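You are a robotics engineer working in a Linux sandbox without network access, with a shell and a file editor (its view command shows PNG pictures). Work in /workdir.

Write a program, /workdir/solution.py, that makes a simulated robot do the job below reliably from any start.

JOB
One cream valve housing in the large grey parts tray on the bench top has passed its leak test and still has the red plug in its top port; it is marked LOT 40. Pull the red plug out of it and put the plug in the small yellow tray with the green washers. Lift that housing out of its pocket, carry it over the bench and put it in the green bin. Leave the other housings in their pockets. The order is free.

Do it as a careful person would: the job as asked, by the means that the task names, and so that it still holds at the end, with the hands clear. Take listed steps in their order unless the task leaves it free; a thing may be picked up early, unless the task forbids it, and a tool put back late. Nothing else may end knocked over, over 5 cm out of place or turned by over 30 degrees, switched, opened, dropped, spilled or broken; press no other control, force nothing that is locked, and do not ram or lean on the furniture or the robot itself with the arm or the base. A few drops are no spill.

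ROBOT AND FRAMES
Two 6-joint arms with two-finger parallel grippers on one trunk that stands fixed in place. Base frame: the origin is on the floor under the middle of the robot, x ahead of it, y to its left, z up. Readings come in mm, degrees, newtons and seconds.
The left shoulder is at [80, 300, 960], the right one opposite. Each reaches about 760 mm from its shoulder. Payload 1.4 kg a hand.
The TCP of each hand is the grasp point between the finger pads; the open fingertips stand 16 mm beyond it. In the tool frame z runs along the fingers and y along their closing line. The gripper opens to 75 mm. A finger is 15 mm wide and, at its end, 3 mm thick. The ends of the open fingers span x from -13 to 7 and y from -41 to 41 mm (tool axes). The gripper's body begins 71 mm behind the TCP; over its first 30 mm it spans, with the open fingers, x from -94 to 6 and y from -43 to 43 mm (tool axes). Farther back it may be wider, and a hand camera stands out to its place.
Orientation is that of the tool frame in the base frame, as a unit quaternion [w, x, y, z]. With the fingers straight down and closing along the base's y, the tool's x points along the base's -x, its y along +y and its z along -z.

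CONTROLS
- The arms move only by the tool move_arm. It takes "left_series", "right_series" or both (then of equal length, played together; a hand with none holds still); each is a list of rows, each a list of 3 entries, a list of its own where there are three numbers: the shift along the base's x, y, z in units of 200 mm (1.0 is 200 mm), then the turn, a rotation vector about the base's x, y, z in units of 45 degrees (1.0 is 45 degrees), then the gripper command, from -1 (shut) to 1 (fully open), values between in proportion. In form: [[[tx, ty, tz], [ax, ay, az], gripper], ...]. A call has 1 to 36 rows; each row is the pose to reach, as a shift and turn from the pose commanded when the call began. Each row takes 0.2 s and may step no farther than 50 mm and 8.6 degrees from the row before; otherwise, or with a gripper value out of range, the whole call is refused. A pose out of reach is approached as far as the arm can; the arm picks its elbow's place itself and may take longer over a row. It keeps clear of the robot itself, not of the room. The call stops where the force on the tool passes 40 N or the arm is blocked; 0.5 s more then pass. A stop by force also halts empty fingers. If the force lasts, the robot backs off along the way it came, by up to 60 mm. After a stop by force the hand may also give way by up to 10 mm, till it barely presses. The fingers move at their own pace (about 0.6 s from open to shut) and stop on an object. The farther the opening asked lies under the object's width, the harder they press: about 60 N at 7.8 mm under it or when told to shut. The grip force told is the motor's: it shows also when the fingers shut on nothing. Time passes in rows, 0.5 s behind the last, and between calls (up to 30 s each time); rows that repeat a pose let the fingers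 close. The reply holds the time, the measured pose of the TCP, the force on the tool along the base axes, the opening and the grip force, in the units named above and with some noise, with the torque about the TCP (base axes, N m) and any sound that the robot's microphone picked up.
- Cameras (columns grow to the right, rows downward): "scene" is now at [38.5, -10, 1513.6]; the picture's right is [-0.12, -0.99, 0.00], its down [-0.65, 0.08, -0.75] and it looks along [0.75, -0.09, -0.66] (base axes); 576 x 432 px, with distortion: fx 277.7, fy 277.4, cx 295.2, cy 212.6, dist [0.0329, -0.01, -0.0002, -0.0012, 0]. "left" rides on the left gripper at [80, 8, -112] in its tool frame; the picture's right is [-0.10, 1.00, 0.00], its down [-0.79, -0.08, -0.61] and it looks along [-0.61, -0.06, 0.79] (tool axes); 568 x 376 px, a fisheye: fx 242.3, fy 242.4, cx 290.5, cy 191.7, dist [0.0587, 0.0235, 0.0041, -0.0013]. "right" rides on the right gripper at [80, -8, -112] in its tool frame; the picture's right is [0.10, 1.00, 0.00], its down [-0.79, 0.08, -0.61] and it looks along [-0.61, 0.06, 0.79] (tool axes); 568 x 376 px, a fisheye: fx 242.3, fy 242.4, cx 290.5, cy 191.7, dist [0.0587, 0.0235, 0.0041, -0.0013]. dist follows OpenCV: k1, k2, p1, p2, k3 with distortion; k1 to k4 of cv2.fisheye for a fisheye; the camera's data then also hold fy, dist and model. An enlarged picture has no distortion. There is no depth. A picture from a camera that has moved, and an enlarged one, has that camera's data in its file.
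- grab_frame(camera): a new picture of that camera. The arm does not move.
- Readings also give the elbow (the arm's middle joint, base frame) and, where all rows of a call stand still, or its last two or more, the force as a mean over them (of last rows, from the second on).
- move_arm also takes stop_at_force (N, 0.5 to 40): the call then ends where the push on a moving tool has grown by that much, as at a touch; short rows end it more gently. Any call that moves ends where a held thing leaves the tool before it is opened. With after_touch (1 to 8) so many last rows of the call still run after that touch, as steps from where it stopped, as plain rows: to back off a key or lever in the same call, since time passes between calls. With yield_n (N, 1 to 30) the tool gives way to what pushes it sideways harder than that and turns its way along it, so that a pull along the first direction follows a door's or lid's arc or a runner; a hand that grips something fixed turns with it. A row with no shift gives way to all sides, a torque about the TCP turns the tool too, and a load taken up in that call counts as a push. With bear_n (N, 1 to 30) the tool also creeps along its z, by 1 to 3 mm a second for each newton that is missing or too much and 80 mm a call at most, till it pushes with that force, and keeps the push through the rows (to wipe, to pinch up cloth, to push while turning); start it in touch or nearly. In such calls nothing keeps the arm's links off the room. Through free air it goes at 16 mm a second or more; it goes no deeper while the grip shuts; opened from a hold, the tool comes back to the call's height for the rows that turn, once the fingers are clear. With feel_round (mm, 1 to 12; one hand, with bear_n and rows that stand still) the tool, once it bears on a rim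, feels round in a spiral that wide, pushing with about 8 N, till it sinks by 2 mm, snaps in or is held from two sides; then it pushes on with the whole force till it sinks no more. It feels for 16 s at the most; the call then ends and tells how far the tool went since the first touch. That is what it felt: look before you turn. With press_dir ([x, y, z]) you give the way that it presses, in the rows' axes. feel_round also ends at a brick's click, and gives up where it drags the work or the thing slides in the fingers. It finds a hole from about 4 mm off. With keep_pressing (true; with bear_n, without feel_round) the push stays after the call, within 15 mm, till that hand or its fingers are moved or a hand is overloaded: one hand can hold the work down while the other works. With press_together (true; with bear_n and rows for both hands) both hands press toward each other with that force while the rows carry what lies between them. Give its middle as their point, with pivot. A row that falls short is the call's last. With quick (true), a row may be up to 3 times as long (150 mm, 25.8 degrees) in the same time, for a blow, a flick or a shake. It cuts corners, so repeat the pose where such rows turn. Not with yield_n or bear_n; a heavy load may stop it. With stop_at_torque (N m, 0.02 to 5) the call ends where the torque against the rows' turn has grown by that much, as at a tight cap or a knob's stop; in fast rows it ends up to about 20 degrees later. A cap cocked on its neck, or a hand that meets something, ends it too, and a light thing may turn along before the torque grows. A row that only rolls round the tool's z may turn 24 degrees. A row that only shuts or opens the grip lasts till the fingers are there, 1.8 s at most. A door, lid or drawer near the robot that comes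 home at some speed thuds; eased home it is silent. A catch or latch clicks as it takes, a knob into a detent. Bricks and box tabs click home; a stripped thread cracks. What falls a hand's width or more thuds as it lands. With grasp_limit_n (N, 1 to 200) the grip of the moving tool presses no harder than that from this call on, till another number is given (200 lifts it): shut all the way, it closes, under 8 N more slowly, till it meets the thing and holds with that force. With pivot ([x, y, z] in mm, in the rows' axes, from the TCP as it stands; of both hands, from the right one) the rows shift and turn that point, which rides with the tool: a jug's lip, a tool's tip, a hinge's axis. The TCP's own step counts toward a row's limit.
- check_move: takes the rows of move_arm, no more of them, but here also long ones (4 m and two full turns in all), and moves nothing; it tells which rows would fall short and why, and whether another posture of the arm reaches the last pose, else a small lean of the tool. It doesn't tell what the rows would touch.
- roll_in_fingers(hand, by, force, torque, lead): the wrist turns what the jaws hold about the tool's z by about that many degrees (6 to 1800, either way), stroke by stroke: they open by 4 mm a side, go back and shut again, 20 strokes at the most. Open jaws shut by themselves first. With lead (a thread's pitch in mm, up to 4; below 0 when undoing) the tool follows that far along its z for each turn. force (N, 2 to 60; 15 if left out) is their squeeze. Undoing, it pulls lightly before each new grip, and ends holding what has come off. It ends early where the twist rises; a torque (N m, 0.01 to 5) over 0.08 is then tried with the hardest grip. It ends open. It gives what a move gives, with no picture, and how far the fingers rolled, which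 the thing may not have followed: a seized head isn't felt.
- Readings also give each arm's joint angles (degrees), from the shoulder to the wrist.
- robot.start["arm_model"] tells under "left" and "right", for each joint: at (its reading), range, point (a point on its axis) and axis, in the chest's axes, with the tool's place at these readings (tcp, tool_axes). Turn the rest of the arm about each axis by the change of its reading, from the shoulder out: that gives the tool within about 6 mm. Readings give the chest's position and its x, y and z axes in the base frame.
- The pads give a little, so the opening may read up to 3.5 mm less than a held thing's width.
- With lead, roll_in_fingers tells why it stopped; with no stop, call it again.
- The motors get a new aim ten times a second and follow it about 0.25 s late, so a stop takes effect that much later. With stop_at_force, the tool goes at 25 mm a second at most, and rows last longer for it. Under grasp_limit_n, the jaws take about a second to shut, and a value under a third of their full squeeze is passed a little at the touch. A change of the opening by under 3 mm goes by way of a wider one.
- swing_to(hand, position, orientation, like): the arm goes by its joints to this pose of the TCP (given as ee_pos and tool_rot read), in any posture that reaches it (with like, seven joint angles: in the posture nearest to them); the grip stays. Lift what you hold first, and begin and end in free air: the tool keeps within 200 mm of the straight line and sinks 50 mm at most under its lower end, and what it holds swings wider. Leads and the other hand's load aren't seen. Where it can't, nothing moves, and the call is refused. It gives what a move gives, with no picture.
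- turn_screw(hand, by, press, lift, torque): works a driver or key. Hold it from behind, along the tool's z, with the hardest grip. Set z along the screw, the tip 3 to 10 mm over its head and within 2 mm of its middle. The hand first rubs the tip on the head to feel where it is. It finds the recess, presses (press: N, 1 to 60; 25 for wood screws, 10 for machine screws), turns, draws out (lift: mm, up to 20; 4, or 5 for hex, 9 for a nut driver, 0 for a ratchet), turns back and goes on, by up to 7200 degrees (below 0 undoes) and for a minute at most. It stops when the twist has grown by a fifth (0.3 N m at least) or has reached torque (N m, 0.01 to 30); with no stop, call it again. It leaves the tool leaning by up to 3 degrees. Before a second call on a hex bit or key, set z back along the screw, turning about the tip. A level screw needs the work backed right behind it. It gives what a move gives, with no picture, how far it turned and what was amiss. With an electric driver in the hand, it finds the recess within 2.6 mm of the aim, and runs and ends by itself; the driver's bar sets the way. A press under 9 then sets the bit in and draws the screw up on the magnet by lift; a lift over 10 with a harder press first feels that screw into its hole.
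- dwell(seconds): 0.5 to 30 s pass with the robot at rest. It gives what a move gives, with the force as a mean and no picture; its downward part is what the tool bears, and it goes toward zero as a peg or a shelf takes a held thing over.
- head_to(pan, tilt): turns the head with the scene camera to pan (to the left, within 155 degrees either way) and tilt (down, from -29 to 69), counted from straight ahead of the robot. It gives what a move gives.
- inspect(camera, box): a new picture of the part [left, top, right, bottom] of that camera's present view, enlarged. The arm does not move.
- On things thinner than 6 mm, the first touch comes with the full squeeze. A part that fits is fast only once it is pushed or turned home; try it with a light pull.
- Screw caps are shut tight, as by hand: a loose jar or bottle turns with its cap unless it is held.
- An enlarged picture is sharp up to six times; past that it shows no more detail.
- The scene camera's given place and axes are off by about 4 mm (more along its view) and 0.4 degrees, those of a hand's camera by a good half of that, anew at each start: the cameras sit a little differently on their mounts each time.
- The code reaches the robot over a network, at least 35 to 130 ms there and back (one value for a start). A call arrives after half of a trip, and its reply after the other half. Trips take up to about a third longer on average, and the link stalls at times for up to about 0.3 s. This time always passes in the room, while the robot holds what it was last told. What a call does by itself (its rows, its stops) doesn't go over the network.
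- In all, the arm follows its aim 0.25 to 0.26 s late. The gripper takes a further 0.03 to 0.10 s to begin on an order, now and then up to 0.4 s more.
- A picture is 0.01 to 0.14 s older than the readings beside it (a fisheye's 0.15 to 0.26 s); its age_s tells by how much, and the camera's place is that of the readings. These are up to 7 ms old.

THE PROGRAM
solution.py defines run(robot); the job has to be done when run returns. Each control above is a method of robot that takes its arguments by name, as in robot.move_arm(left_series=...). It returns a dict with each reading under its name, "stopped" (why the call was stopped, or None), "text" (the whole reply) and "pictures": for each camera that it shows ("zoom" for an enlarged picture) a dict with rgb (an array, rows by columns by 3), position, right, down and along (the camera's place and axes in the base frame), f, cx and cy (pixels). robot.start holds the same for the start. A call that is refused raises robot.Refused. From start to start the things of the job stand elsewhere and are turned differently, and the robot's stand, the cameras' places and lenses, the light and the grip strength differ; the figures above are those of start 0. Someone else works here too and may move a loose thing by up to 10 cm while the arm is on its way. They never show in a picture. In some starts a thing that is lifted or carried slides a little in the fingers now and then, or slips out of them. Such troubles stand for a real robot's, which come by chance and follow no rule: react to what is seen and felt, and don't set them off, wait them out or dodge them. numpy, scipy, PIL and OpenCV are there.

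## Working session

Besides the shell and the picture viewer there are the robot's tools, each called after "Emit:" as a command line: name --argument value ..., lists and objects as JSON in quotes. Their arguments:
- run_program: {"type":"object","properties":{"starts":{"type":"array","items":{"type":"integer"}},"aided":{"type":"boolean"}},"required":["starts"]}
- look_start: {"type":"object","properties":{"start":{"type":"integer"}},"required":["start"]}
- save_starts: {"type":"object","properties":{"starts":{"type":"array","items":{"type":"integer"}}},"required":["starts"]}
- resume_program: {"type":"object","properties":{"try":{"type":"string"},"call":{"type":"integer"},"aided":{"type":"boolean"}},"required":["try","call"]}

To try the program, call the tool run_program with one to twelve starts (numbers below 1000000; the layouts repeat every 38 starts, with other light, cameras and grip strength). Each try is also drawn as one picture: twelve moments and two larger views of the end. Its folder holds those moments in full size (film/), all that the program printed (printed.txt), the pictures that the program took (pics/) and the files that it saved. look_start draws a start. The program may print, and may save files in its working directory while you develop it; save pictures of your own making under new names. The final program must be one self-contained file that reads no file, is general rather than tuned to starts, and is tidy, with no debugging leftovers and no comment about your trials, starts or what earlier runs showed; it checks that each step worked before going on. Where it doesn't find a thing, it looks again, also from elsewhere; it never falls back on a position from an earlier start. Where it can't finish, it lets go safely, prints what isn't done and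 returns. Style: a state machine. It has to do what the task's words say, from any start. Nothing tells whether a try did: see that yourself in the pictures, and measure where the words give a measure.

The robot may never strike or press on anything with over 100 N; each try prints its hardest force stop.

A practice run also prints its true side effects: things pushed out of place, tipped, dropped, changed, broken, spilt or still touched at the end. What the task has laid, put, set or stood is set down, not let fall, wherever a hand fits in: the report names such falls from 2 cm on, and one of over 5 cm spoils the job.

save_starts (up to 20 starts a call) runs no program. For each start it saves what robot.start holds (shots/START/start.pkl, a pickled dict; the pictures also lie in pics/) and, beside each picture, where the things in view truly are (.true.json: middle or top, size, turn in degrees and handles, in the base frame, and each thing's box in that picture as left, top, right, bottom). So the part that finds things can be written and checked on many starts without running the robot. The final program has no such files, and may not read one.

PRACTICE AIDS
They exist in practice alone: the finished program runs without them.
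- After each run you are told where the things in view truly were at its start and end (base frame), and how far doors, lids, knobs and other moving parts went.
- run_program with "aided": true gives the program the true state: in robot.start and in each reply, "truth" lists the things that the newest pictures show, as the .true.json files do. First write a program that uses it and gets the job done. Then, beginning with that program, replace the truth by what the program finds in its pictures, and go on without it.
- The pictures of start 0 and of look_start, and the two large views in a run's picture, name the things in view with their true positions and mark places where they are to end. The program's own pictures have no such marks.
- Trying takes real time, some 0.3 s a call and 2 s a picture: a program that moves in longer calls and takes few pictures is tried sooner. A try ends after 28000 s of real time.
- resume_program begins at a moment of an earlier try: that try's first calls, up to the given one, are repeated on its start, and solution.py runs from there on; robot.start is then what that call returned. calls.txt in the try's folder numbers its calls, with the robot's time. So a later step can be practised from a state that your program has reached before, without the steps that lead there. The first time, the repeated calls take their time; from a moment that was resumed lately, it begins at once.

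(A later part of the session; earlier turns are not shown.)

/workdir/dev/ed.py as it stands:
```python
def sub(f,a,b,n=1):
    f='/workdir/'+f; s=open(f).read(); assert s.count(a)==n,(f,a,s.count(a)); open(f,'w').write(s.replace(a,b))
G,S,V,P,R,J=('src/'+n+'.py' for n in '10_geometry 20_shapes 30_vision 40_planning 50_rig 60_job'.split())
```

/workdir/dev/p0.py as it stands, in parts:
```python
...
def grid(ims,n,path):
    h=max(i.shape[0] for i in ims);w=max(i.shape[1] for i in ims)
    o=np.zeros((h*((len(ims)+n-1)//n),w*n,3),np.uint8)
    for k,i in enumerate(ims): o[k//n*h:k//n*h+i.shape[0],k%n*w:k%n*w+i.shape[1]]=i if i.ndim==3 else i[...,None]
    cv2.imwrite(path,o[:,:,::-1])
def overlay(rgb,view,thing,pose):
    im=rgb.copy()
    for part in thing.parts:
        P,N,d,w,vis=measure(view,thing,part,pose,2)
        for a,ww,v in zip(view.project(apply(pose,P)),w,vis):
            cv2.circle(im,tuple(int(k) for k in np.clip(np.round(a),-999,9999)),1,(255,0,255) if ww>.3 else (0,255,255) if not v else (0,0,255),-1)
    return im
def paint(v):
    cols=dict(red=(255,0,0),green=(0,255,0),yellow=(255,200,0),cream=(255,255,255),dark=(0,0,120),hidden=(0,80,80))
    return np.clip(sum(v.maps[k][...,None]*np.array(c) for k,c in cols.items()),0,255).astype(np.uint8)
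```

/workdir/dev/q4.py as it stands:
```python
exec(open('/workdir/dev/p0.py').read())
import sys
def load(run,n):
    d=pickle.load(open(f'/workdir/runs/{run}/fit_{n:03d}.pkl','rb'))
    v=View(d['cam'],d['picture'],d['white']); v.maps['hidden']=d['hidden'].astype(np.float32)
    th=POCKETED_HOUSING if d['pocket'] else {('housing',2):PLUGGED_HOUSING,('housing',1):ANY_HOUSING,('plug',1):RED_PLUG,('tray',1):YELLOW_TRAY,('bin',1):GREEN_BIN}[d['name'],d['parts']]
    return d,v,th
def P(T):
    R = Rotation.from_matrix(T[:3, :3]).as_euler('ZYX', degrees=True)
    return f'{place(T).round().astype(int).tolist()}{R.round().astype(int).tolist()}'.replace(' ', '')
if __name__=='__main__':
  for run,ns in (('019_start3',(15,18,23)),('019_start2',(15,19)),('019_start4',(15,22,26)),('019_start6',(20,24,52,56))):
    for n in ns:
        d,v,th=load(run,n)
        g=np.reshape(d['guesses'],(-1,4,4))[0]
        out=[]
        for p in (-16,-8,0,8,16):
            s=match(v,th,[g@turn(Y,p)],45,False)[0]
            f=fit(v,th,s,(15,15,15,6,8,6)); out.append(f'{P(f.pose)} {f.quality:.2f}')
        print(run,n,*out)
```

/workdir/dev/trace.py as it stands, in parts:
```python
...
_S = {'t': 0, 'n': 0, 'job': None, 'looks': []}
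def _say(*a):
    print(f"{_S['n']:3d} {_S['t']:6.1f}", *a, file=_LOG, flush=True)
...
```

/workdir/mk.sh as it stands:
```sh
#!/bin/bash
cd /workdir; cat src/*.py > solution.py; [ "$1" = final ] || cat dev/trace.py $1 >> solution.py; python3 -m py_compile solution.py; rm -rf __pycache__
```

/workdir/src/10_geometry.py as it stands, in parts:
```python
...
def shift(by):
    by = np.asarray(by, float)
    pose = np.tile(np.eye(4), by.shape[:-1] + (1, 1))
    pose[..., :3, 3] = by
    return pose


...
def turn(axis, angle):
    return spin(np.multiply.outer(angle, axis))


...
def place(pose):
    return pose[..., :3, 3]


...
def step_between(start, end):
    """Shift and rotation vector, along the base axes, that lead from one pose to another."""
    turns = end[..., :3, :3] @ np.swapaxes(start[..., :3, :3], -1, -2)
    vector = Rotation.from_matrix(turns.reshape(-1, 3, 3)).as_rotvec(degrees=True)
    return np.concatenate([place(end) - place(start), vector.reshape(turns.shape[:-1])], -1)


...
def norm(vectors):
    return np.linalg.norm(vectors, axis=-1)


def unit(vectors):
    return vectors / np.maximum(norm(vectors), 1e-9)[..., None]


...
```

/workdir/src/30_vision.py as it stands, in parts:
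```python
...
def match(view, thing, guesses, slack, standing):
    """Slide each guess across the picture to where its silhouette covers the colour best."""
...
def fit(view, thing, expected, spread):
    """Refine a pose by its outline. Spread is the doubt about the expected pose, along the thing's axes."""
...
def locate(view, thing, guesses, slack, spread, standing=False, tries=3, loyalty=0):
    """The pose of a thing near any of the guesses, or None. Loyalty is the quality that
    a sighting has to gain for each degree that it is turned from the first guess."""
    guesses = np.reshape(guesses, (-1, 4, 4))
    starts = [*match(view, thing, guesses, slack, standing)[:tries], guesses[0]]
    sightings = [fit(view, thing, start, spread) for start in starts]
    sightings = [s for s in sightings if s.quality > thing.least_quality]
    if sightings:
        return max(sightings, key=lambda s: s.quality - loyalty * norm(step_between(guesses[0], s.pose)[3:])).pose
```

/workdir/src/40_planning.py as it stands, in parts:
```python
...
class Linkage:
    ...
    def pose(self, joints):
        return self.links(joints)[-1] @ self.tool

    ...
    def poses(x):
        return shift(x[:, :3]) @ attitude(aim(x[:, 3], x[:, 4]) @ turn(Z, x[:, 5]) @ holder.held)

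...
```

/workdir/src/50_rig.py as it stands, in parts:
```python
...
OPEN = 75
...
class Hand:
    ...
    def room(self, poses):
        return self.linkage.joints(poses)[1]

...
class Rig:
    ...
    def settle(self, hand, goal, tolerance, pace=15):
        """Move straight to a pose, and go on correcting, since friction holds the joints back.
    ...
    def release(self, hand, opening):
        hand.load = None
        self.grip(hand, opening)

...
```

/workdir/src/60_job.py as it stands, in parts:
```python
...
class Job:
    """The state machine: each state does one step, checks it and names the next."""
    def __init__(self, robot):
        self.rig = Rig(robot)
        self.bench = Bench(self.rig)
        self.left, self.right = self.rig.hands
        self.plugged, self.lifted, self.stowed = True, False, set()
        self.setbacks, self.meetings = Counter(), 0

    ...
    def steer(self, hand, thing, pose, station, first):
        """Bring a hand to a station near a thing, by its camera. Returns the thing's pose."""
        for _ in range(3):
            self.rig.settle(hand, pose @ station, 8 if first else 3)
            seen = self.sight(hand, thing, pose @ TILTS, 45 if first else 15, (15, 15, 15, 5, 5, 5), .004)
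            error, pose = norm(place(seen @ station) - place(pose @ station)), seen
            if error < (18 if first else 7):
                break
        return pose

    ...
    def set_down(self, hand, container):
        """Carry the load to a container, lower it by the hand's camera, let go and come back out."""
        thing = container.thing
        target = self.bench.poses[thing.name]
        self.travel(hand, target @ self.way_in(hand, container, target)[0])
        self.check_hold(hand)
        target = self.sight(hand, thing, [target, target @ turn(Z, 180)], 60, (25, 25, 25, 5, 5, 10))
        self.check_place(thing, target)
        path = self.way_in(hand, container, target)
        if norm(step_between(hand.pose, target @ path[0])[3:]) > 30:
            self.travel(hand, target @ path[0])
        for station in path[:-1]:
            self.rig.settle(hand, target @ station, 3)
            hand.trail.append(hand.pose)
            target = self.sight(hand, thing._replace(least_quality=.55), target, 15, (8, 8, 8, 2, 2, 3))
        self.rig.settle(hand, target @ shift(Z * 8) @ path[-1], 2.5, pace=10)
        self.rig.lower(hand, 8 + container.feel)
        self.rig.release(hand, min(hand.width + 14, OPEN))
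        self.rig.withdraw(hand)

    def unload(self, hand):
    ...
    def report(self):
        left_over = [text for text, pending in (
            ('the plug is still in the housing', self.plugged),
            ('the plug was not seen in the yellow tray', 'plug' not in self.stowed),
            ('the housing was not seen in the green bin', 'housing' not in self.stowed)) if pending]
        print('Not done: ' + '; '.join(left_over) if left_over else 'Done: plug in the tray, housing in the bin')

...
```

Emit:
run_program --starts '[6,36,9,10,11,12,13,14,15,16]' --aided true

```text
start 6: the program ran to its end; ended at 229 s after 218 calls; force stops 0; side effects: none; picture: runs/026_start6/film.png
truly, at the start (base frame, mm): valve housing middle [576.0, 163.0, 960.0], turned 0.0 degrees; red port plug middle [571.0, 163.0, 993.0], turned 0.0 degrees; yellow small parts tray middle [558.0, -61.0, 912.0], turned -81.0 degrees; green parts bin middle [514.0, -285.0, 962.0], turned 176.0 degrees; valve housing middle [576.0, 373.0, 960.0], turned 0.0 degrees; valve housing middle [576.0, 478.0, 960.0], turned 0.0 degrees; parts tray middle [625.0, 320.0, 911.0], turned 90.0 degrees; fibre sealing washer middle [533.0, -31.0, 905.0], turned -81.0 degrees; fibre sealing washer middle [535.0, -33.0, 908.0], turned -81.0 degrees; fibre sealing washer middle [574.0, -28.0, 905.0], turned -81.0 degrees
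truly, at the end (base frame, mm): valve housing middle [530.0, -283.0, 955.0], turned -120.0 degrees; red port plug middle [556.0, -76.0, 919.0], turned -65.0 degrees; yellow small parts tray middle [558.0, -61.0, 912.0], turned -81.0 degrees; green parts bin middle [514.0, -285.0, 962.0], turned 175.0 degrees; valve housing middle [576.0, 478.0, 960.0], turned 0.0 degrees; valve housing middle [576.0, 373.0, 960.0], turned 0.0 degrees; parts tray middle [625.0, 320.0, 911.0], turned 90.0 degrees
truly, parts that move: top tool drawer slides from 0 (shut) to 400 (open) mm: 0 at the start, 0 to 0 on the way, 0 at the end; second tool drawer slides from 0 (shut) to 400 (open) mm: 0 at the start, 0 to 0 on the way, 0 at the end; parts scale tare button slides from 0 (shut) to 2 (open) mm: -0 at the start, -0 to -0 on the way, -0 at the end; top spares drawer slides from 0 (shut) to 400 (open) mm: 0 at the start, 0 to 0 on the way, 0 at the end
pull_plug: the housing slipped out of the left hand
hand_over: the right hand cannot reach its goal
hand_over: the right hand cannot reach its goal
Done: plug in the tray, housing in the bin

start 36: the program ran to its end; ended at 203 s after 198 calls; force stops 0; side effects: none; picture: runs/026_start36/film.png
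truly, at the start (base frame, mm): valve housing middle [576.0, 163.0, 960.0], turned 0.0 degrees; red port plug middle [571.0, 163.0, 993.0], turned 0.0 degrees; yellow small parts tray middle [567.0, -35.0, 912.0], turned 112.0 degrees; green parts bin middle [564.0, -266.0, 962.0], turned -14.0 degrees; valve housing middle [576.0, 373.0, 960.0], turned 0.0 degrees; parts tray middle [625.0, 320.0, 911.0], turned 90.0 degrees; valve housing middle [576.0, 478.0, 960.0], turned 0.0 degrees; top tool drawer middle [617.0, 82.0, 762.0], slid to 0.0 (shut 0.0, open 400.0); top spares drawer middle [617.0, -363.0, 762.0], slid to 0.0 (shut 0.0, open 400.0); fibre sealing washer middle [537.0, -12.0, 905.0], turned 112.0 degrees; fibre sealing washer middle [559.0, -71.0, 905.0], turned 112.0 degrees; fibre sealing washer middle [540.0, -14.0, 908.0], turned 112.0 degrees; fibre sealing washer middle [577.0, 1.0, 905.0], turned 112.0 degrees; fibre sealing washer middle [595.0, -57.0, 908.0], turned 112.0 degrees; fibre sealing washer middle [576.0, -36.0, 905.0], turned 112.0 degrees; second tool drawer middle [611.0, 82.0, 589.0], slid to 0.0 (shut 0.0, open 400.0)
truly, at the end (base frame, mm): valve housing middle [581.0, -257.0, 956.0], turned 83.0 degrees; red port plug middle [562.0, -19.0, 918.0], turned -102.0 degrees; yellow small parts tray middle [567.0, -35.0, 912.0], turned 112.0 degrees; green parts bin middle [564.0, -266.0, 962.0], turned -14.0 degrees; valve housing middle [576.0, 478.0, 960.0], turned 0.0 degrees; valve housing middle [575.0, 373.0, 960.0], turned 0.0 degrees; parts tray middle [625.0, 320.0, 911.0], turned 90.0 degrees
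truly, parts that move: top tool drawer slides from 0 (shut) to 400 (open) mm: 0 at the start, 0 to 0 on the way, 0 at the end; top spares drawer slides from 0 (shut) to 400 (open) mm: 0 at the start, 0 to 0 on the way, 0 at the end; second tool drawer slides from 0 (shut) to 400 (open) mm: 0 at the start, 0 to 0 on the way, 0 at the end; second spares drawer slides from 0 (shut) to 400 (open) mm: 0 at the start, 0 to 0 on the way, 0 at the end; parts scale tare button slides from 0 (shut) to 2 (open) mm: -0 at the start, -0 to -0 on the way, -0 at the end
pull_plug: the housing slipped out of the left hand
stow_housing: the right camera does not find the bin
Done: plug in the tray, housing in the bin

start 9: the program ran to its end; ended at 181 s after 181 calls; force stops 0; side effects: none; picture: runs/026_start9/film.png
truly, at the start (base frame, mm): valve housing middle [476.0, 163.0, 960.0], turned 0.0 degrees; red port plug middle [471.0, 163.0, 993.0], turned 0.0 degrees; yellow small parts tray middle [489.0, -25.0, 912.0], turned -165.0 degrees; green parts bin middle [458.0, -287.0, 962.0], turned -133.0 degrees; valve housing middle [476.0, 373.0, 960.0], turned 0.0 degrees; parts tray middle [525.0, 320.0, 911.0], turned 90.0 degrees; valve housing middle [476.0, 478.0, 960.0], turned 0.0 degrees; fibre sealing washer middle [455.0, -10.0, 905.0], turned -165.0 degrees; fibre sealing washer middle [514.0, 0.0, 908.0], turned -165.0 degrees; fibre sealing washer middle [491.0, -16.0, 905.0], turned -165.0 degrees; fibre sealing washer middle [465.0, -49.0, 908.0], turned -165.0 degrees; top spares drawer middle [517.0, -363.0, 762.0], slid to 0.0 (shut 0.0, open 400.0); fibre sealing washer middle [462.0, -52.0, 905.0], turned -165.0 degrees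; top tool drawer middle [517.0, 82.0, 762.0], slid to 0.0 (shut 0.0, open 400.0); fibre sealing washer middle [523.0, -37.0, 905.0], turned -165.0 degrees; rubber stamp middle [650.0, -385.0, 939.0], turned -90.0 degrees
truly, at the end (base frame, mm): valve housing middle [461.0, -286.0, 956.0], turned 120.0 degrees; red port plug middle [478.0, -31.0, 919.0], turned -50.0 degrees; yellow small parts tray middle [489.0, -25.0, 912.0], turned -165.0 degrees; green parts bin middle [458.0, -287.0, 962.0], turned -133.0 degrees; valve housing middle [476.0, 478.0, 960.0], turned 0.0 degrees; valve housing middle [476.0, 373.0, 960.0], turned 0.0 degrees; parts tray middle [525.0, 320.0, 911.0], turned 90.0 degrees; rubber stamp middle [650.0, -385.0, 939.0], turned -90.0 degrees
truly, parts that move: top spares drawer slides from 0 (shut) to 400 (open) mm: 0 at the start, 0 to 0 on the way, 0 at the end; top tool drawer slides from 0 (shut) to 400 (open) mm: 0 at the start, 0 to 0 on the way, 0 at the end; second tool drawer slides from 0 (shut) to 400 (open) mm: 0 at the start, 0 to 0 on the way, 0 at the end; parts scale tare button slides from 0 (shut) to 2 (open) mm: -0 at the start, -0 to -0 on the way, -0 at the end
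pull_plug: the housing slipped out of the left hand
Done: plug in the tray, housing in the bin

start 10: the program ran to its end; ended at 239 s after 267 calls; force stops 0; side effects: housing plugged on the floor; housing plugged/cap on the floor; picture: runs/026_start10/film.png
truly, at the start (base frame, mm): valve housing middle [526.0, 163.0, 960.0], turned 0.0 degrees; red port plug middle [521.0, 163.0, 993.0], turned 0.0 degrees; yellow small parts tray middle [501.0, 3.0, 912.0], turned 80.0 degrees; green parts bin middle [525.0, -269.0, 962.0], turned 41.0 degrees; valve housing middle [526.0, 373.0, 960.0], turned 0.0 degrees; parts tray middle [575.0, 320.0, 911.0], turned 90.0 degrees; valve housing middle [526.0, 478.0, 960.0], turned 0.0 degrees; top spares drawer middle [567.0, -363.0, 762.0], slid to 0.0 (shut 0.0, open 400.0); fibre sealing washer middle [489.0, 35.0, 908.0], turned 80.0 degrees; fibre sealing washer middle [529.0, 28.0, 905.0], turned 80.0 degrees; top tool drawer middle [567.0, 82.0, 762.0], slid to 0.0 (shut 0.0, open 400.0); fibre sealing washer middle [508.0, -2.0, 905.0], turned 80.0 degrees; fibre sealing washer middle [475.0, -23.0, 905.0], turned 80.0 degrees; fibre sealing washer middle [513.0, -31.0, 908.0], turned 80.0 degrees; second spares drawer middle [561.0, -363.0, 589.0], slid to 0.0 (shut 0.0, open 400.0); rubber stamp middle [700.0, -385.0, 939.0], turned -90.0 degrees
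truly, at the end (base frame, mm): valve housing middle [356.0, 540.0, 25.0], turned 107.0 degrees; yellow small parts tray middle [501.0, 3.0, 912.0], turned 80.0 degrees; green parts bin middle [525.0, -269.0, 962.0], turned 41.0 degrees; valve housing middle [526.0, 477.0, 960.0], turned 0.0 degrees; valve housing middle [526.0, 373.0, 960.0], turned 0.0 degrees; parts tray middle [575.0, 320.0, 911.0], turned 90.0 degrees
truly, parts that move: top spares drawer slides from 0 (shut) to 400 (open) mm: 0 at the start, 0 to 0 on the way, 0 at the end; top tool drawer slides from 0 (shut) to 400 (open) mm: 0 at the start, 0 to 0 on the way, -0 at the end; second spares drawer slides from 0 (shut) to 400 (open) mm: 0 at the start, 0 to 0 on the way, 0 at the end; second tool drawer slides from 0 (shut) to 400 (open) mm: 0 at the start, 0 to 0 on the way, 0 at the end; parts scale tare button slides from 0 (shut) to 2 (open) mm: -0 at the start, -0 to -0 on the way, -0 at the end
pull_plug: the housing slipped out of the left hand
pick_housing: the housing is nowhere to be seen
pick_housing: the housing is nowhere to be seen
pick_housing: the housing is nowhere to be seen
pick_housing: the housing is nowhere to be seen
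pick_housing: the housing is nowhere to be seen
pick_housing: the housing is nowhere to be seen
Not done: the plug is still in the housing; the plug was not seen in the yellow tray; the housing was not seen in the green bin

start 11: the program ran to its end; ended at 209 s after 191 calls; force stops 0; side effects: none; picture: runs/026_start11/film.png
truly, at the start (base frame, mm): valve housing middle [526.0, 163.0, 960.0], turned 0.0 degrees; red port plug middle [521.0, 163.0, 993.0], turned 0.0 degrees; yellow small parts tray middle [508.0, -21.0, 912.0], turned -40.0 degrees; green parts bin middle [536.0, -230.0, 962.0], turned 177.0 degrees; valve housing middle [526.0, 373.0, 960.0], turned 0.0 degrees; parts tray middle [575.0, 320.0, 911.0], turned 90.0 degrees; valve housing middle [526.0, 478.0, 960.0], turned 0.0 degrees; top spares drawer middle [567.0, -363.0, 762.0], slid to 0.0 (shut 0.0, open 400.0); fibre sealing washer middle [515.0, -57.0, 905.0], turned -40.0 degrees; fibre sealing washer middle [469.0, -14.0, 905.0], turned -40.0 degrees; fibre sealing washer middle [473.0, -15.0, 908.0], turned -40.0 degrees; fibre sealing washer middle [500.0, -25.0, 905.0], turned -40.0 degrees; fibre sealing washer middle [499.0, 14.0, 905.0], turned -40.0 degrees; fibre sealing washer middle [542.0, -27.0, 908.0], turned -40.0 degrees; top tool drawer middle [567.0, 82.0, 762.0], slid to 0.0 (shut 0.0, open 400.0); second spares drawer middle [561.0, -363.0, 589.0], slid to 0.0 (shut 0.0, open 400.0)
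truly, at the end (base frame, mm): valve housing middle [577.0, -224.0, 955.0], turned -93.0 degrees; red port plug middle [502.0, -17.0, 920.0], turned -91.0 degrees; yellow small parts tray middle [508.0, -21.0, 912.0], turned -40.0 degrees; green parts bin middle [536.0, -230.0, 962.0], turned 177.0 degrees; valve housing middle [526.0, 478.0, 960.0], turned 0.0 degrees; valve housing middle [526.0, 373.0, 960.0], turned 0.0 degrees; parts tray middle [575.0, 320.0, 911.0], turned 90.0 degrees
truly, parts that move: top spares drawer slides from 0 (shut) to 400 (open) mm: 0 at the start, 0 to 0 on the way, 0 at the end; top tool drawer slides from 0 (shut) to 400 (open) mm: 0 at the start, 0 to 0 on the way, 0 at the end; second spares drawer slides from 0 (shut) to 400 (open) mm: 0 at the start, 0 to 0 on the way, 0 at the end; second tool drawer slides from 0 (shut) to 400 (open) mm: 0 at the start, 0 to 0 on the way, 0 at the end; parts scale tare button slides from 0 (shut) to 2 (open) mm: -0 at the start, -0 to -0 on the way, -0 at the end
pull_plug: the housing slipped out of the left hand
Done: plug in the tray, housing in the bin

start 12: the program ran to its end; ended at 190 s after 175 calls; force stops 0; side effects: none; picture: runs/026_start12/film.png
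truly, at the start (base frame, mm): valve housing middle [476.0, 113.0, 960.0], turned 0.0 degrees; red port plug middle [471.0, 113.0, 993.0], turned 0.0 degrees; yellow small parts tray middle [572.0, -85.0, 912.0], turned 72.0 degrees; green parts bin middle [485.0, -327.0, 962.0], turned -155.0 degrees; valve housing middle [476.0, 323.0, 960.0], turned 0.0 degrees; valve housing middle [476.0, 428.0, 960.0], turned 0.0 degrees; parts tray middle [525.0, 270.0, 911.0], turned 90.0 degrees; top spares drawer middle [517.0, -413.0, 762.0], slid to 0.0 (shut 0.0, open 400.0); rubber stamp middle [650.0, -435.0, 939.0], turned -90.0 degrees; top tool drawer middle [517.0, 32.0, 762.0], slid to 0.0 (shut 0.0, open 400.0)
truly, at the end (base frame, mm): valve housing middle [492.0, -328.0, 955.0], turned 112.0 degrees; red port plug middle [570.0, -86.0, 920.0], turned -64.0 degrees; yellow small parts tray middle [572.0, -85.0, 912.0], turned 72.0 degrees; green parts bin middle [485.0, -327.0, 962.0], turned -155.0 degrees; valve housing middle [476.0, 428.0, 960.0], turned 0.0 degrees; valve housing middle [476.0, 323.0, 960.0], turned 0.0 degrees; parts tray middle [525.0, 270.0, 911.0], turned 90.0 degrees; top spares drawer middle [517.0, -413.0, 762.0], slid to 0.0 (shut 0.0, open 400.0)
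truly, parts that move: top spares drawer slides from 0 (shut) to 400 (open) mm: 0 at the start, 0 to 0 on the way, 0 at the end; top tool drawer slides from 0 (shut) to 400 (open) mm: 0 at the start, 0 to 0 on the way, 0 at the end; second tool drawer slides from 0 (shut) to 400 (open) mm: 0 at the start, 0 to 0 on the way, 0 at the end; parts scale tare button slides from 0 (shut) to 2 (open) mm: -0 at the start, -0 to -0 on the way, -0 at the end
pull_plug: the right camera does not find the housing
survey: the housing slipped out of the left hand
Done: plug in the tray, housing in the bin

start 13: the program ran to its end; ended at 187 s after 174 calls; force stops 0; side effects: none; picture: runs/026_start13/film.png
truly, at the start (base frame, mm): valve housing middle [476.0, 213.0, 960.0], turned 0.0 degrees; red port plug middle [471.0, 213.0, 993.0], turned 0.0 degrees; yellow small parts tray middle [503.0, 19.0, 912.0], turned -172.0 degrees; green parts bin middle [495.0, -249.0, 962.0], turned -95.0 degrees; parts tray middle [525.0, 370.0, 911.0], turned 90.0 degrees; valve housing middle [476.0, 423.0, 960.0], turned 0.0 degrees; top spares drawer middle [517.0, -313.0, 762.0], slid to 0.0 (shut 0.0, open 400.0); fibre sealing washer middle [471.0, 38.0, 905.0], turned -172.0 degrees; top tool drawer middle [517.0, 132.0, 762.0], slid to 0.0 (shut 0.0, open 400.0); fibre sealing washer middle [506.0, 27.0, 905.0], turned -172.0 degrees; fibre sealing washer middle [476.0, -2.0, 908.0], turned -172.0 degrees; fibre sealing washer middle [531.0, 41.0, 908.0], turned -172.0 degrees; valve housing middle [476.0, 528.0, 960.0], turned 0.0 degrees; fibre sealing washer middle [536.0, 2.0, 905.0], turned -172.0 degrees; second spares drawer middle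 [511.0, -313.0, 589.0], slid to 0.0 (shut 0.0, open 400.0); second tool drawer middle [511.0, 132.0, 589.0], slid to 0.0 (shut 0.0, open 400.0)
truly, at the end (base frame, mm): valve housing middle [468.0, -263.0, 955.0], turned 174.0 degrees; red port plug middle [508.0, 23.0, 920.0], turned -87.0 degrees; yellow small parts tray middle [503.0, 19.0, 912.0], turned -172.0 degrees; green parts bin middle [494.0, -249.0, 962.0], turned -95.0 degrees; valve housing middle [475.0, 528.0, 960.0], turned 0.0 degrees; valve housing middle [475.0, 423.0, 960.0], turned 0.0 degrees; parts tray middle [525.0, 370.0, 911.0], turned 90.0 degrees; rubber stamp middle [650.0, -335.0, 939.0], turned -90.0 degrees
truly, parts that move: top spares drawer slides from 0 (shut) to 400 (open) mm: 0 at the start, 0 to 0 on the way, 0 at the end; top tool drawer slides from 0 (shut) to 400 (open) mm: 0 at the start, 0 to 0 on the way, 0 at the end; second spares drawer slides from 0 (shut) to 400 (open) mm: 0 at the start, 0 to 0 on the way, 0 at the end; second tool drawer slides from 0 (shut) to 400 (open) mm: 0 at the start, 0 to 0 on the way, 0 at the end; parts scale tare button slides from 0 (shut) to 2 (open) mm: -0 at the start, -0 to -0 on the way, -0 at the end
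stow_plug: the housing slipped out of the left hand
stow_housing: the housing slipped out of the right hand
recover: a move was stopped: stopped in row 2 (right hand): the held thing left the tool; the commanded pose is now the measured one
Done: plug in the tray, housing in the bin

start 14: the program ran to its end; ended at 200 s after 197 calls; force stops 0; side effects: none; picture: runs/026_start14/film.png
truly, at the start (base frame, mm): valve housing middle [526.0, 113.0, 960.0], turned 0.0 degrees; red port plug middle [521.0, 113.0, 993.0], turned 0.0 degrees; yellow small parts tray middle [612.0, -36.0, 912.0], turned 164.0 degrees; green parts bin middle [500.0, -310.0, 962.0], turned -164.0 degrees; valve housing middle [526.0, 323.0, 960.0], turned 0.0 degrees; valve housing middle [526.0, 428.0, 960.0], turned 0.0 degrees; parts tray middle [575.0, 270.0, 911.0], turned 90.0 degrees; top spares drawer middle [567.0, -413.0, 762.0], slid to 0.0 (shut 0.0, open 400.0); top tool drawer middle [567.0, 32.0, 762.0], slid to 0.0 (shut 0.0, open 400.0); second spares drawer middle [561.0, -413.0, 589.0], slid to 0.0 (shut 0.0, open 400.0); rubber stamp middle [700.0, -435.0, 939.0], turned -90.0 degrees; fibre sealing washer middle [590.0, -6.0, 905.0], turned 164.0 degrees; fibre sealing washer middle [579.0, -44.0, 908.0], turned 164.0 degrees
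truly, at the end (base frame, mm): valve housing middle [506.0, -319.0, 955.0], turned 111.0 degrees; red port plug middle [600.0, -33.0, 919.0], turned -80.0 degrees; yellow small parts tray middle [612.0, -36.0, 912.0], turned 164.0 degrees; green parts bin middle [500.0, -310.0, 962.0], turned -164.0 degrees; valve housing middle [526.0, 428.0, 960.0], turned 0.0 degrees; valve housing middle [526.0, 323.0, 960.0], turned 0.0 degrees; parts tray middle [575.0, 270.0, 911.0], turned 90.0 degrees
truly, parts that move: top spares drawer slides from 0 (shut) to 400 (open) mm: 0 at the start, 0 to 0 on the way, 0 at the end; top tool drawer slides from 0 (shut) to 400 (open) mm: 0 at the start, 0 to 0 on the way, 0 at the end; second spares drawer slides from 0 (shut) to 400 (open) mm: 0 at the start, 0 to 0 on the way, 0 at the end; second tool drawer slides from 0 (shut) to 400 (open) mm: 0 at the start, 0 to 0 on the way, 0 at the end; parts scale tare button slides from 0 (shut) to 2 (open) mm: -0 at the start, -0 to -0 on the way, -0 at the end
hand_over: the housing slipped out of the left hand
Done: plug in the tray, housing in the bin

start 15: the program ran to its end; ended at 183 s after 191 calls; force stops 0; side effects: housing plugged was dropped, not set down; valve housing was let fall 15 cm into its place; picture: runs/026_start15/film.png
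truly, at the start (base frame, mm): valve housing middle [526.0, 163.0, 960.0], turned 0.0 degrees; red port plug middle [521.0, 163.0, 993.0], turned 0.0 degrees; yellow small parts tray middle [539.0, -1.0, 912.0], turned -125.0 degrees; green parts bin middle [501.0, -247.0, 962.0], turned 134.0 degrees; valve housing middle [526.0, 373.0, 960.0], turned 0.0 degrees; parts tray middle [575.0, 320.0, 911.0], turned 90.0 degrees; valve housing middle [526.0, 478.0, 960.0], turned 0.0 degrees; top spares drawer middle [567.0, -363.0, 762.0], slid to 0.0 (shut 0.0, open 400.0); fibre sealing washer middle [542.0, 35.0, 908.0], turned -125.0 degrees; top tool drawer middle [567.0, 82.0, 762.0], slid to 0.0 (shut 0.0, open 400.0); fibre sealing washer middle [504.0, -12.0, 905.0], turned -125.0 degrees; fibre sealing washer middle [535.0, 7.0, 905.0], turned -125.0 degrees; fibre sealing washer middle [573.0, 11.0, 905.0], turned -125.0 degrees; second spares drawer middle [561.0, -363.0, 589.0], slid to 0.0 (shut 0.0, open 400.0); fibre sealing washer middle [536.0, -35.0, 908.0], turned -125.0 degrees; rubber stamp middle [700.0, -385.0, 939.0], turned -90.0 degrees
truly, at the end (base frame, mm): valve housing middle [697.0, 15.0, 926.0], turned -100.0 degrees; red port plug middle [531.0, -4.0, 918.0], turned -66.0 degrees; yellow small parts tray middle [515.0, 12.0, 912.0], turned -128.0 degrees; green parts bin middle [501.0, -247.0, 962.0], turned 134.0 degrees; valve housing middle [526.0, 478.0, 960.0], turned 0.0 degrees; valve housing middle [526.0, 373.0, 960.0], turned 0.0 degrees; parts tray middle [575.0, 320.0, 911.0], turned 90.0 degrees
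truly, parts that move: top spares drawer slides from 0 (shut) to 400 (open) mm: 0 at the start, 0 to 0 on the way, 0 at the end; top tool drawer slides from 0 (shut) to 400 (open) mm: 0 at the start, 0 to 0 on the way, 0 at the end; second spares drawer slides from 0 (shut) to 400 (open) mm: 0 at the start, 0 to 0 on the way, 0 at the end; second tool drawer slides from 0 (shut) to 400 (open) mm: 0 at the start, 0 to 0 on the way, 0 at the end; parts scale tare button slides from 0 (shut) to 2 (open) mm: -0 at the start, -0 to -0 on the way, -0 at the end
stow_housing: the housing slipped out of the right hand
pick_housing: no hand can get at the housing
pick_housing: no hand can get at the housing
pick_housing: no hand can get at the housing
pick_housing: no hand can get at the housing
pick_housing: no hand can get at the housing
pick_housing: no hand can get at the housing
Not done: the housing was not seen in the green bin

start 16: the program ran to its end; ended at 145 s after 141 calls; force stops 0; side effects: housing plugged/cap was dropped, not set down; picture: runs/026_start16/film.png
truly, at the start (base frame, mm): valve housing middle [526.0, 213.0, 960.0], turned 0.0 degrees; red port plug middle [521.0, 213.0, 993.0], turned 0.0 degrees; yellow small parts tray middle [490.0, 65.0, 912.0], turned -3.0 degrees; green parts bin middle [518.0, -211.0, 962.0], turned 10.0 degrees; valve housing middle [526.0, 423.0, 960.0], turned 0.0 degrees; fibre sealing washer middle [461.0, 87.0, 905.0], turned -3.0 degrees; parts tray middle [575.0, 370.0, 911.0], turned 90.0 degrees; top spares drawer middle [567.0, -313.0, 762.0], slid to 0.0 (shut 0.0, open 400.0); fibre sealing washer middle [455.0, 47.0, 905.0], turned -3.0 degrees; fibre sealing washer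 middle [458.0, 49.0, 908.0], turned -3.0 degrees; fibre sealing washer middle [486.0, 57.0, 905.0], turned -3.0 degrees; fibre sealing washer middle [521.0, 80.0, 908.0], turned -3.0 degrees; valve housing middle [526.0, 528.0, 960.0], turned 0.0 degrees; fibre sealing washer middle [518.0, 41.0, 905.0], turned -3.0 degrees; top tool drawer middle [567.0, 132.0, 762.0], slid to 0.0 (shut 0.0, open 400.0); second spares drawer middle [561.0, -313.0, 589.0], slid to 0.0 (shut 0.0, open 400.0)
truly, at the end (base frame, mm): valve housing middle [549.0, -204.0, 955.0], turned -86.0 degrees; red port plug middle [520.0, 34.0, 916.0], turned -127.0 degrees; yellow small parts tray middle [490.0, 65.0, 912.0], turned -3.0 degrees; green parts bin middle [518.0, -211.0, 962.0], turned 10.0 degrees; valve housing middle [526.0, 528.0, 960.0], turned 0.0 degrees; valve housing middle [526.0, 423.0, 960.0], turned 0.0 degrees; parts tray middle [575.0, 370.0, 911.0], turned 90.0 degrees
truly, parts that move: top spares drawer slides from 0 (shut) to 400 (open) mm: 0 at the start, 0 to 0 on the way, 0 at the end; top tool drawer slides from 0 (shut) to 400 (open) mm: 0 at the start, 0 to 0 on the way, 0 at the end; second spares drawer slides from 0 (shut) to 400 (open) mm: 0 at the start, 0 to 0 on the way, 0 at the end; second tool drawer slides from 0 (shut) to 400 (open) mm: 0 at the start, 0 to 0 on the way, 0 at the end; parts scale tare button slides from 0 (shut) to 2 (open) mm: -0 at the start, -0 to -0 on the way, -0 at the end
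stow_plug: the plug slipped out of the right hand
Done: plug in the tray, housing in the bin
```

```bash
cd /workdir; F="see scene (tray|bin)|stowed|STATE (survey|recover)"; for s in 10 15 16; do grep DROP runs/026_start$s/trace.txt; done; echo 12; grep -B9 -A9 -E "SETBACK" runs/026_start12/trace.txt | grep -v -E "$F" | cut -c1-150; echo 13;  grep -B12 -A22 -E "slipped out of the right" runs/026_start13/trace.txt | grep -v -E "$F" | cut -c1-170
```

```text
 30   30.8    DROP ['pull_plug', 'left', 'after', 1] [469,164,1097][-26,2,27]
127  130.1    DROP ['stow_housing', 'right', 'mid', 1] [546,-29,1115][-89,4,38]
 60   62.1    DROP ['stow_plug', 'right', 'mid', 1] [457,133,1068][-70,11,16]
12
 23   22.0 STATE pull_plug
 25   23.3   see left housing OK [475,113,1016][-2,6,1] [0.74, 0.66, 0.73, 0.44] 0.74 d [-1, 0, 0, -1, 0, 0] ([473.0, 111.0, 1021.0], -1.0, 5)
 25   23.3   held left [-56,0,15][177,68,176] 37.7
 26   26.5   travel left [374,25,1098][103,65,146] [4, 2, 0, -1, 2, 0]
 26   26.5    DROP ['pull_plug', 'left', 'after', 1] [419,-12,1084][-46,0,10]
 28   29.1   meet right 37.4 [-5,-6,48][-90,50,180]
 29   32.1   travel right [356,-65,1181][-137,60,178] [-3, 1, -5, 0, 0, 0]
 32   33.1   see right housing FAIL [414,-10,1077][-44,-1,10] [0.15, 0.14, 0.11, 0.15] 0.19 d [-4, -1, -1, -2, -1, 2]
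 34   34.6   see right housing FAIL [376,-24,1013][-47,4,17] [0.2, 0.22, 0.21, 0.22] 0.22 d [-42, -15, -65, 7, -3, -1]
 34   34.6 SETBACK in pull_plug the right camera does not find the housing
 35   34.6 SETBACK in call the housing slipped out of the left hand
 37   41.4   travel left [290,490,1130][-165,50,-180] [-4, 0, 0, 1, 0, 0]
 38   44.4   travel right [290,-490,1130][165,50,180] [4, -6, 5, 0, -1, -1]
 45   44.4   see scene housing OK [442,50,956][-36,0,-92] [0.54, 0.61, 0.56, 0.36] 0.97 d [21, 2, -20, -20, 89, -6] ([453.0, 55.0, 947.0], -36.0, 93)
 45   44.4   see scene housing OK [441,50,958][-36,0,-92] [0.98, 0.98, 0.98, 0.98] 0.98 d [-1, 0, 2, 0, 1, 0] ([453.0, 55.0, 947.0], -36.0, 93)
13
149  162.5   travel left [290,490,1130][-165,50,-180] [0, -1, 3, 0, 0, 0]
151  163.5   see right housing OK [422,166,1013][-79,10,20] [0.91, 0.9, 0.92, 0.68] 0.92 d [0, -1, 1, 1, 0, 0] ([421.0, 165.0, 1014.0], -78.0, 24)
151  163.5   held right [58,0,32][1,30,-180] 35.0
151  163.5 STATE stow_housing
151  163.5   descent 19.3 [-6,7,56][-88,-7,-2]
152  169.8   travel right [419,-234,1160][174,39,174] [-2, 4, -6, -1, 1, 0]
154  170.9   see right housing OK [471,-230,1127][178,8,-4] [0.76, 0.93, 0.74, 0.72] 0.74 d [-9, -1, -3, 0, 1, 1] ([465.0, -227.0, 1117.0], -180.0, 13)
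154  170.9   held right [50,-1,34][0,30,180] 34.9
156  172.4   see right bin OK [496,-244,888][-96,2,-2] [0.94, 0.94, 0.75, 0.94] 0.94 d [-1, 11, -2, 2, 2, -1] ([495.0, -249.0, 962.0], -95.0, 0)
156  172.4   descent 20.9 [4,2,55][-91,-3,0]
159  176.5   see right bin OK [498,-241,891][-96,2,-2] [0.97, 0.97, 0.97, 0.97] 0.97 d [2, 2, 2, 0, 0, 0] ([495.0, -249.0, 962.0], -95.0, 0)
162  179.4   see right bin OK [499,-243,891][-96,2,-2] [0.98, 0.98, 0.98, 0.98] 0.98 d [1, -2, 0, -1, 0, 0] ([495.0, -249.0, 962.0], -95.0, 0)
163  179.4 SETBACK in call the housing slipped out of the right hand
164  182.3    TEXT ['stopped in row 2 (right hand): the held thing left the tool; the commanded pose is now the measured one']
164  182.3 SETBACK in recover a move was stopped: stopped in row 2 (right hand): the held thing left the tool; the commanded pose is now the measured one
166  186.1   travel right [290,-490,1130][165,50,180] [0, -2, -1, 1, 1, 0]
174  186.1 STATE report
```

```bash
cd /workdir && F="see scene (tray|bin)|stowed|STATE (survey|recover)"; echo 6; grep -B7 -E "SETBACK.*cannot reach" runs/026_start6/trace.txt | grep -v -E "$F" | cut -c1-150; grep -E "held left|pick " runs/026_start6/trace.txt | cut -c1-80; echo 36; grep -B4 -E "SETBACK.*find the bin" runs/026_start36/trace.txt | cut -c1-160
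```

```text
6
129  131.9 STATE hand_over
131  133.8   see left housing OK [555,218,1080][-62,1,-3] [0.94, 0.91, 0.95, 0.58] 0.95 d [1, 0, -1, -1, 1, 0] ([559.0, 216.0, 1072.0], -61.0, 6)
131  133.8   held left [-55,-24,-26][153,-1,89] 19.5
132  137.2   travel left [569,21,1026][22,-14,90] [-1, 6, 1, -3, 3, 0]
132  137.2   meet right 25.7 [59,0,33][0,30,180]
133  140.0   travel right [462,-118,1147][-128,38,-175] [-4, 5, 1, 0, 0, 1]
135  141.0   see right housing OK [548,-37,1033][-129,5,-2] [0.85, 0.84, 0.84, 0.82] 0.85 d [1, -5, -15, 2, 6, 2] ([556.0, -34.0, 1040.0], -129.0, 8)
135  141.0 SETBACK in settle the right hand cannot reach its goal
--
143  147.2 STATE hand_over
145  149.2   see left housing OK [552,220,1096][-63,4,0] [0.95, 0.97, 0.95, 0.6] 0.97 d [-1, 1, 0, 0, 0, 0] ([558.0, 219.0, 1088.0], -62.0, 6)
145  149.2   held left [-55,-23,-26][153,-2,88] 19.5
146  152.3   travel left [549,43,1043][22,-16,87] [-5, 1, -2, -2, 3, 0]
146  152.3   meet right 26.9 [59,0,33][0,30,180]
147  155.1   travel right [429,-97,1157][-126,39,-171] [-2, 1, 4, 0, -1, 1]
149  156.1   see right housing OK [527,-20,1042][-130,7,-3] [0.84, 0.81, 0.69, 0.82] 0.84 d [6, -7, -19, 5, 9, 2] ([531.0, -17.0, 1052.0], -130.0, 9)
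149  156.1 SETBACK in settle the right hand cannot reach its goal
 11    7.4   pick left 8.7 [-54,0,17][180,68,180] 75
 30   27.0   held left [-57,-1,18][179,69,180] 37.2
 32   28.4   held left [-62,-1,19][178,68,179] 37.2
 44   39.8   pick left 5.7 [-57,-26,-28][153,0,89] 38
 59   62.4   held left [-55,-24,-27][153,0,89] 19.7
 61   63.8   held left [-54,-23,-27][152,0,89] 19.7
131  133.8   held left [-55,-24,-26][153,-1,89] 19.5
145  149.2   held left [-55,-23,-26][153,-2,88] 19.5
159  163.9   held left [-57,-29,-25][152,-2,88] 19.2
36
151  159.2   see right housing OK [571,-244,1154][-111,-9,52] [0.78, 0.61, 0.77, 0.76] 0.78 d [-1, -1, 0, 0, -1, 0] ([574.0, -242.0, 1124.0], -112.0, 54)
151  159.2   held right [57,-6,36][-1,30,178] 31.4
153  160.6   see right bin FAIL [589,-245,923][-12,-4,2] [0.55, 0.49, 0.56, 0.55] 0.56 d [23, 26, 23, 2, -5, 2] ([564.0, -266.0, 962.0], -14.0, 0)
155  161.8   see right bin FAIL [589,-245,924][-13,-5,2] [0.55, 0.55, 0.47, 0.55] 0.55 d [23, 26, 23, 1, -5, 2] ([564.0, -266.0, 962.0], -14.0, 0)
155  161.8 SETBACK in stow_housing the right camera does not find the bin
```

```bash
cd /workdir && cat > dev/q18.py <<'EOF'
__name__='x'
exec(open('/workdir/dev/q4.py').read())
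ims=[]
for run,n in (('026_start36',153),('026_start36',155)):
    d,v,th=load(run,n)
    ims+=[cv2.resize(overlay(d['picture']['rgb'],v,th,d['pose']),(480,420)),cv2.resize(overlay(paint(v),v,th,d['pose']),(480,420))]
    g=d['pose']; ray=unit(place(g)-place(v.pose))
    print([(k,round(float((s:=fit(v,th,match(v,th,[shift(k*ray)@g],40,False)[0],(25,25,25,5,5,10))).quality),2),P(s.pose)) for k in (-30,-15,0,15,30)])
grid(ims,4,'/workdir/pics/sheet.png')
EOF
python3 dev/q18.py; grep -A12 -E "SETBACK.*find the bin" runs/026_start36/trace.txt | grep "right bin" | cut -c1-160
```

```text
[(-30, 0.77, '[582,-263,947][-13,-4,1]'), (-15, 0.93, '[585,-261,924][-13,-5,2]'), (0, 0.93, '[585,-261,924][-13,-5,2]'), (15, 0.36, '[584,-279,906][-12,-5,3]'), (30, 0.62, '[590,-260,893][-13,-5,2]')]
[(-30, 0.83, '[583,-263,942][-13,-5,1]'), (-15, 0.91, '[585,-262,924][-13,-5,2]'), (0, 0.91, '[585,-262,924][-13,-5,2]'), (15, 0.36, '[583,-281,908][-13,-5,2]'), (30, 0.65, '[589,-260,900][-13,-6,2]')]
167  175.5   see right bin OK [583,-257,929][-12,-5,2] [0.95, 0.95, 0.5, 0.59] 0.95 d [17, 14, 28, 1, -6, 2] ([564.0, -266.0, 962.0], -14.0, 0)
```

View /workdir/pics/sheet.png

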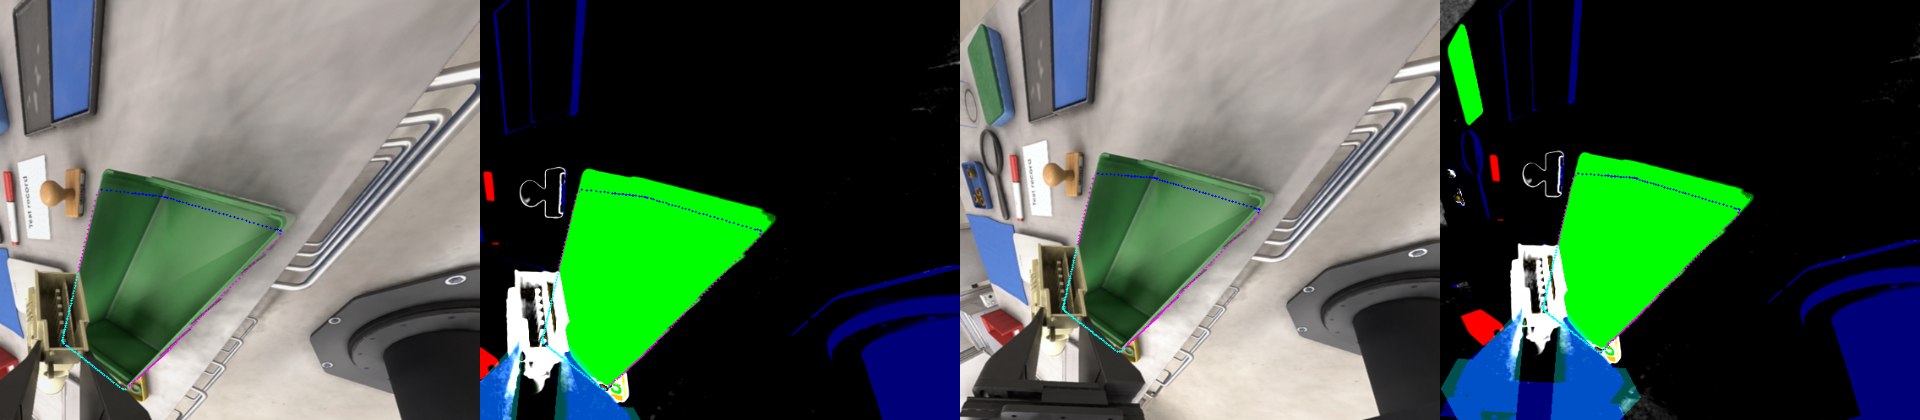

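```bash
cd /workdir && cat > /tmp/e6.py <<'EOF'
exec(open('/workdir/dev/ed.py').read())
s=open(V).read()
a=s.index("    guesses = np.reshape(guesses, (-1, 4, 4))\n    starts =")
s=s[:a]+'''    def merit(sighting):
        return sighting.quality - loyalty * norm(step_between(guesses[0], sighting.pose)[3:])

    guesses = np.reshape(guesses, (-1, 4, 4))
    starts = [*match(view, thing, guesses, slack, standing)[:tries], guesses[0]]
    sightings = [fit(view, thing, start, spread) for start in starts]
    restarts = match(view, thing, [max(sightings, key=merit).pose], slack / 2, standing)
    sightings += [fit(view, thing, start, spread) for start in restarts]
    sightings = [sighting for sighting in sightings if sighting.quality > thing.least_quality]
    return max(sightings, key=merit).pose if sightings else None
'''
open(V,'w').write(s)
sub(J,"""            self.rig.settle(hand, pose @ station, 8 if first else 3)
""","""            if not first or hand.room(pose @ station) > 0:
                self.rig.settle(hand, pose @ station, 8 if first else 3)
""")
sub(J,'''        """Bring a hand to a station near a thing, by its camera. Returns the thing's pose."""''',
'''        """Bring a hand to a station near a thing, by its camera; the first station is only a place
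        to look from. Returns the thing's pose."""''')
sub(J,"self.plugged, self.lifted, self.stowed = True, False, set()","self.plugged, self.lifted, self.stowed, self.laid = True, False, set(), set()")
sub(J,"""        self.rig.release(hand, min(hand.width + 14, OPEN))
""","""        self.rig.release(hand, min(hand.width + 14, OPEN))
        self.laid.add(container.content)
""")
sub(J,"""        print('Not done: '""","""        for name in self.stowed - self.laid:
            print(f'The {name} fell into its place and was not set down')
        print('Not done: '""")
EOF
python3 /tmp/e6.py && cat > dev/moved.py <<'EOF'


# ---- DEV: pretend that things were moved after they were seen
_decide = Job.decide
_RM = np.random.default_rng()
def _decide2(self):
    state = _decide(self); b = self.bench
    name = {'pick_housing': 'housing', 'stow_plug': 'tray', 'stow_housing': 'bin'}.get(state)
    if name and name not in _S.setdefault('faked', set()):
        _S['faked'].add(name); a = _RM.uniform(0, 6.283); d = _RM.uniform(40, 100)
        T = shift([d * np.cos(a), d * np.sin(a), 0]); _say('   FAKE', name, place(T))
        if name == 'housing':
            b.pocket = T @ b.pocket; b.neighbours = [(T @ p, s) for p, s in b.neighbours]; b.parts_tray = [(T @ p, s) for p, s in b.parts_tray]
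        b.poses[name] = T @ b.poses[name] @ turn(Z, 0 if name == 'housing' else _RM.uniform(-15, 15))
    return state
Job.decide = _decide2
EOF
./mk.sh dev/moved.py
```

```text
(no output)
```

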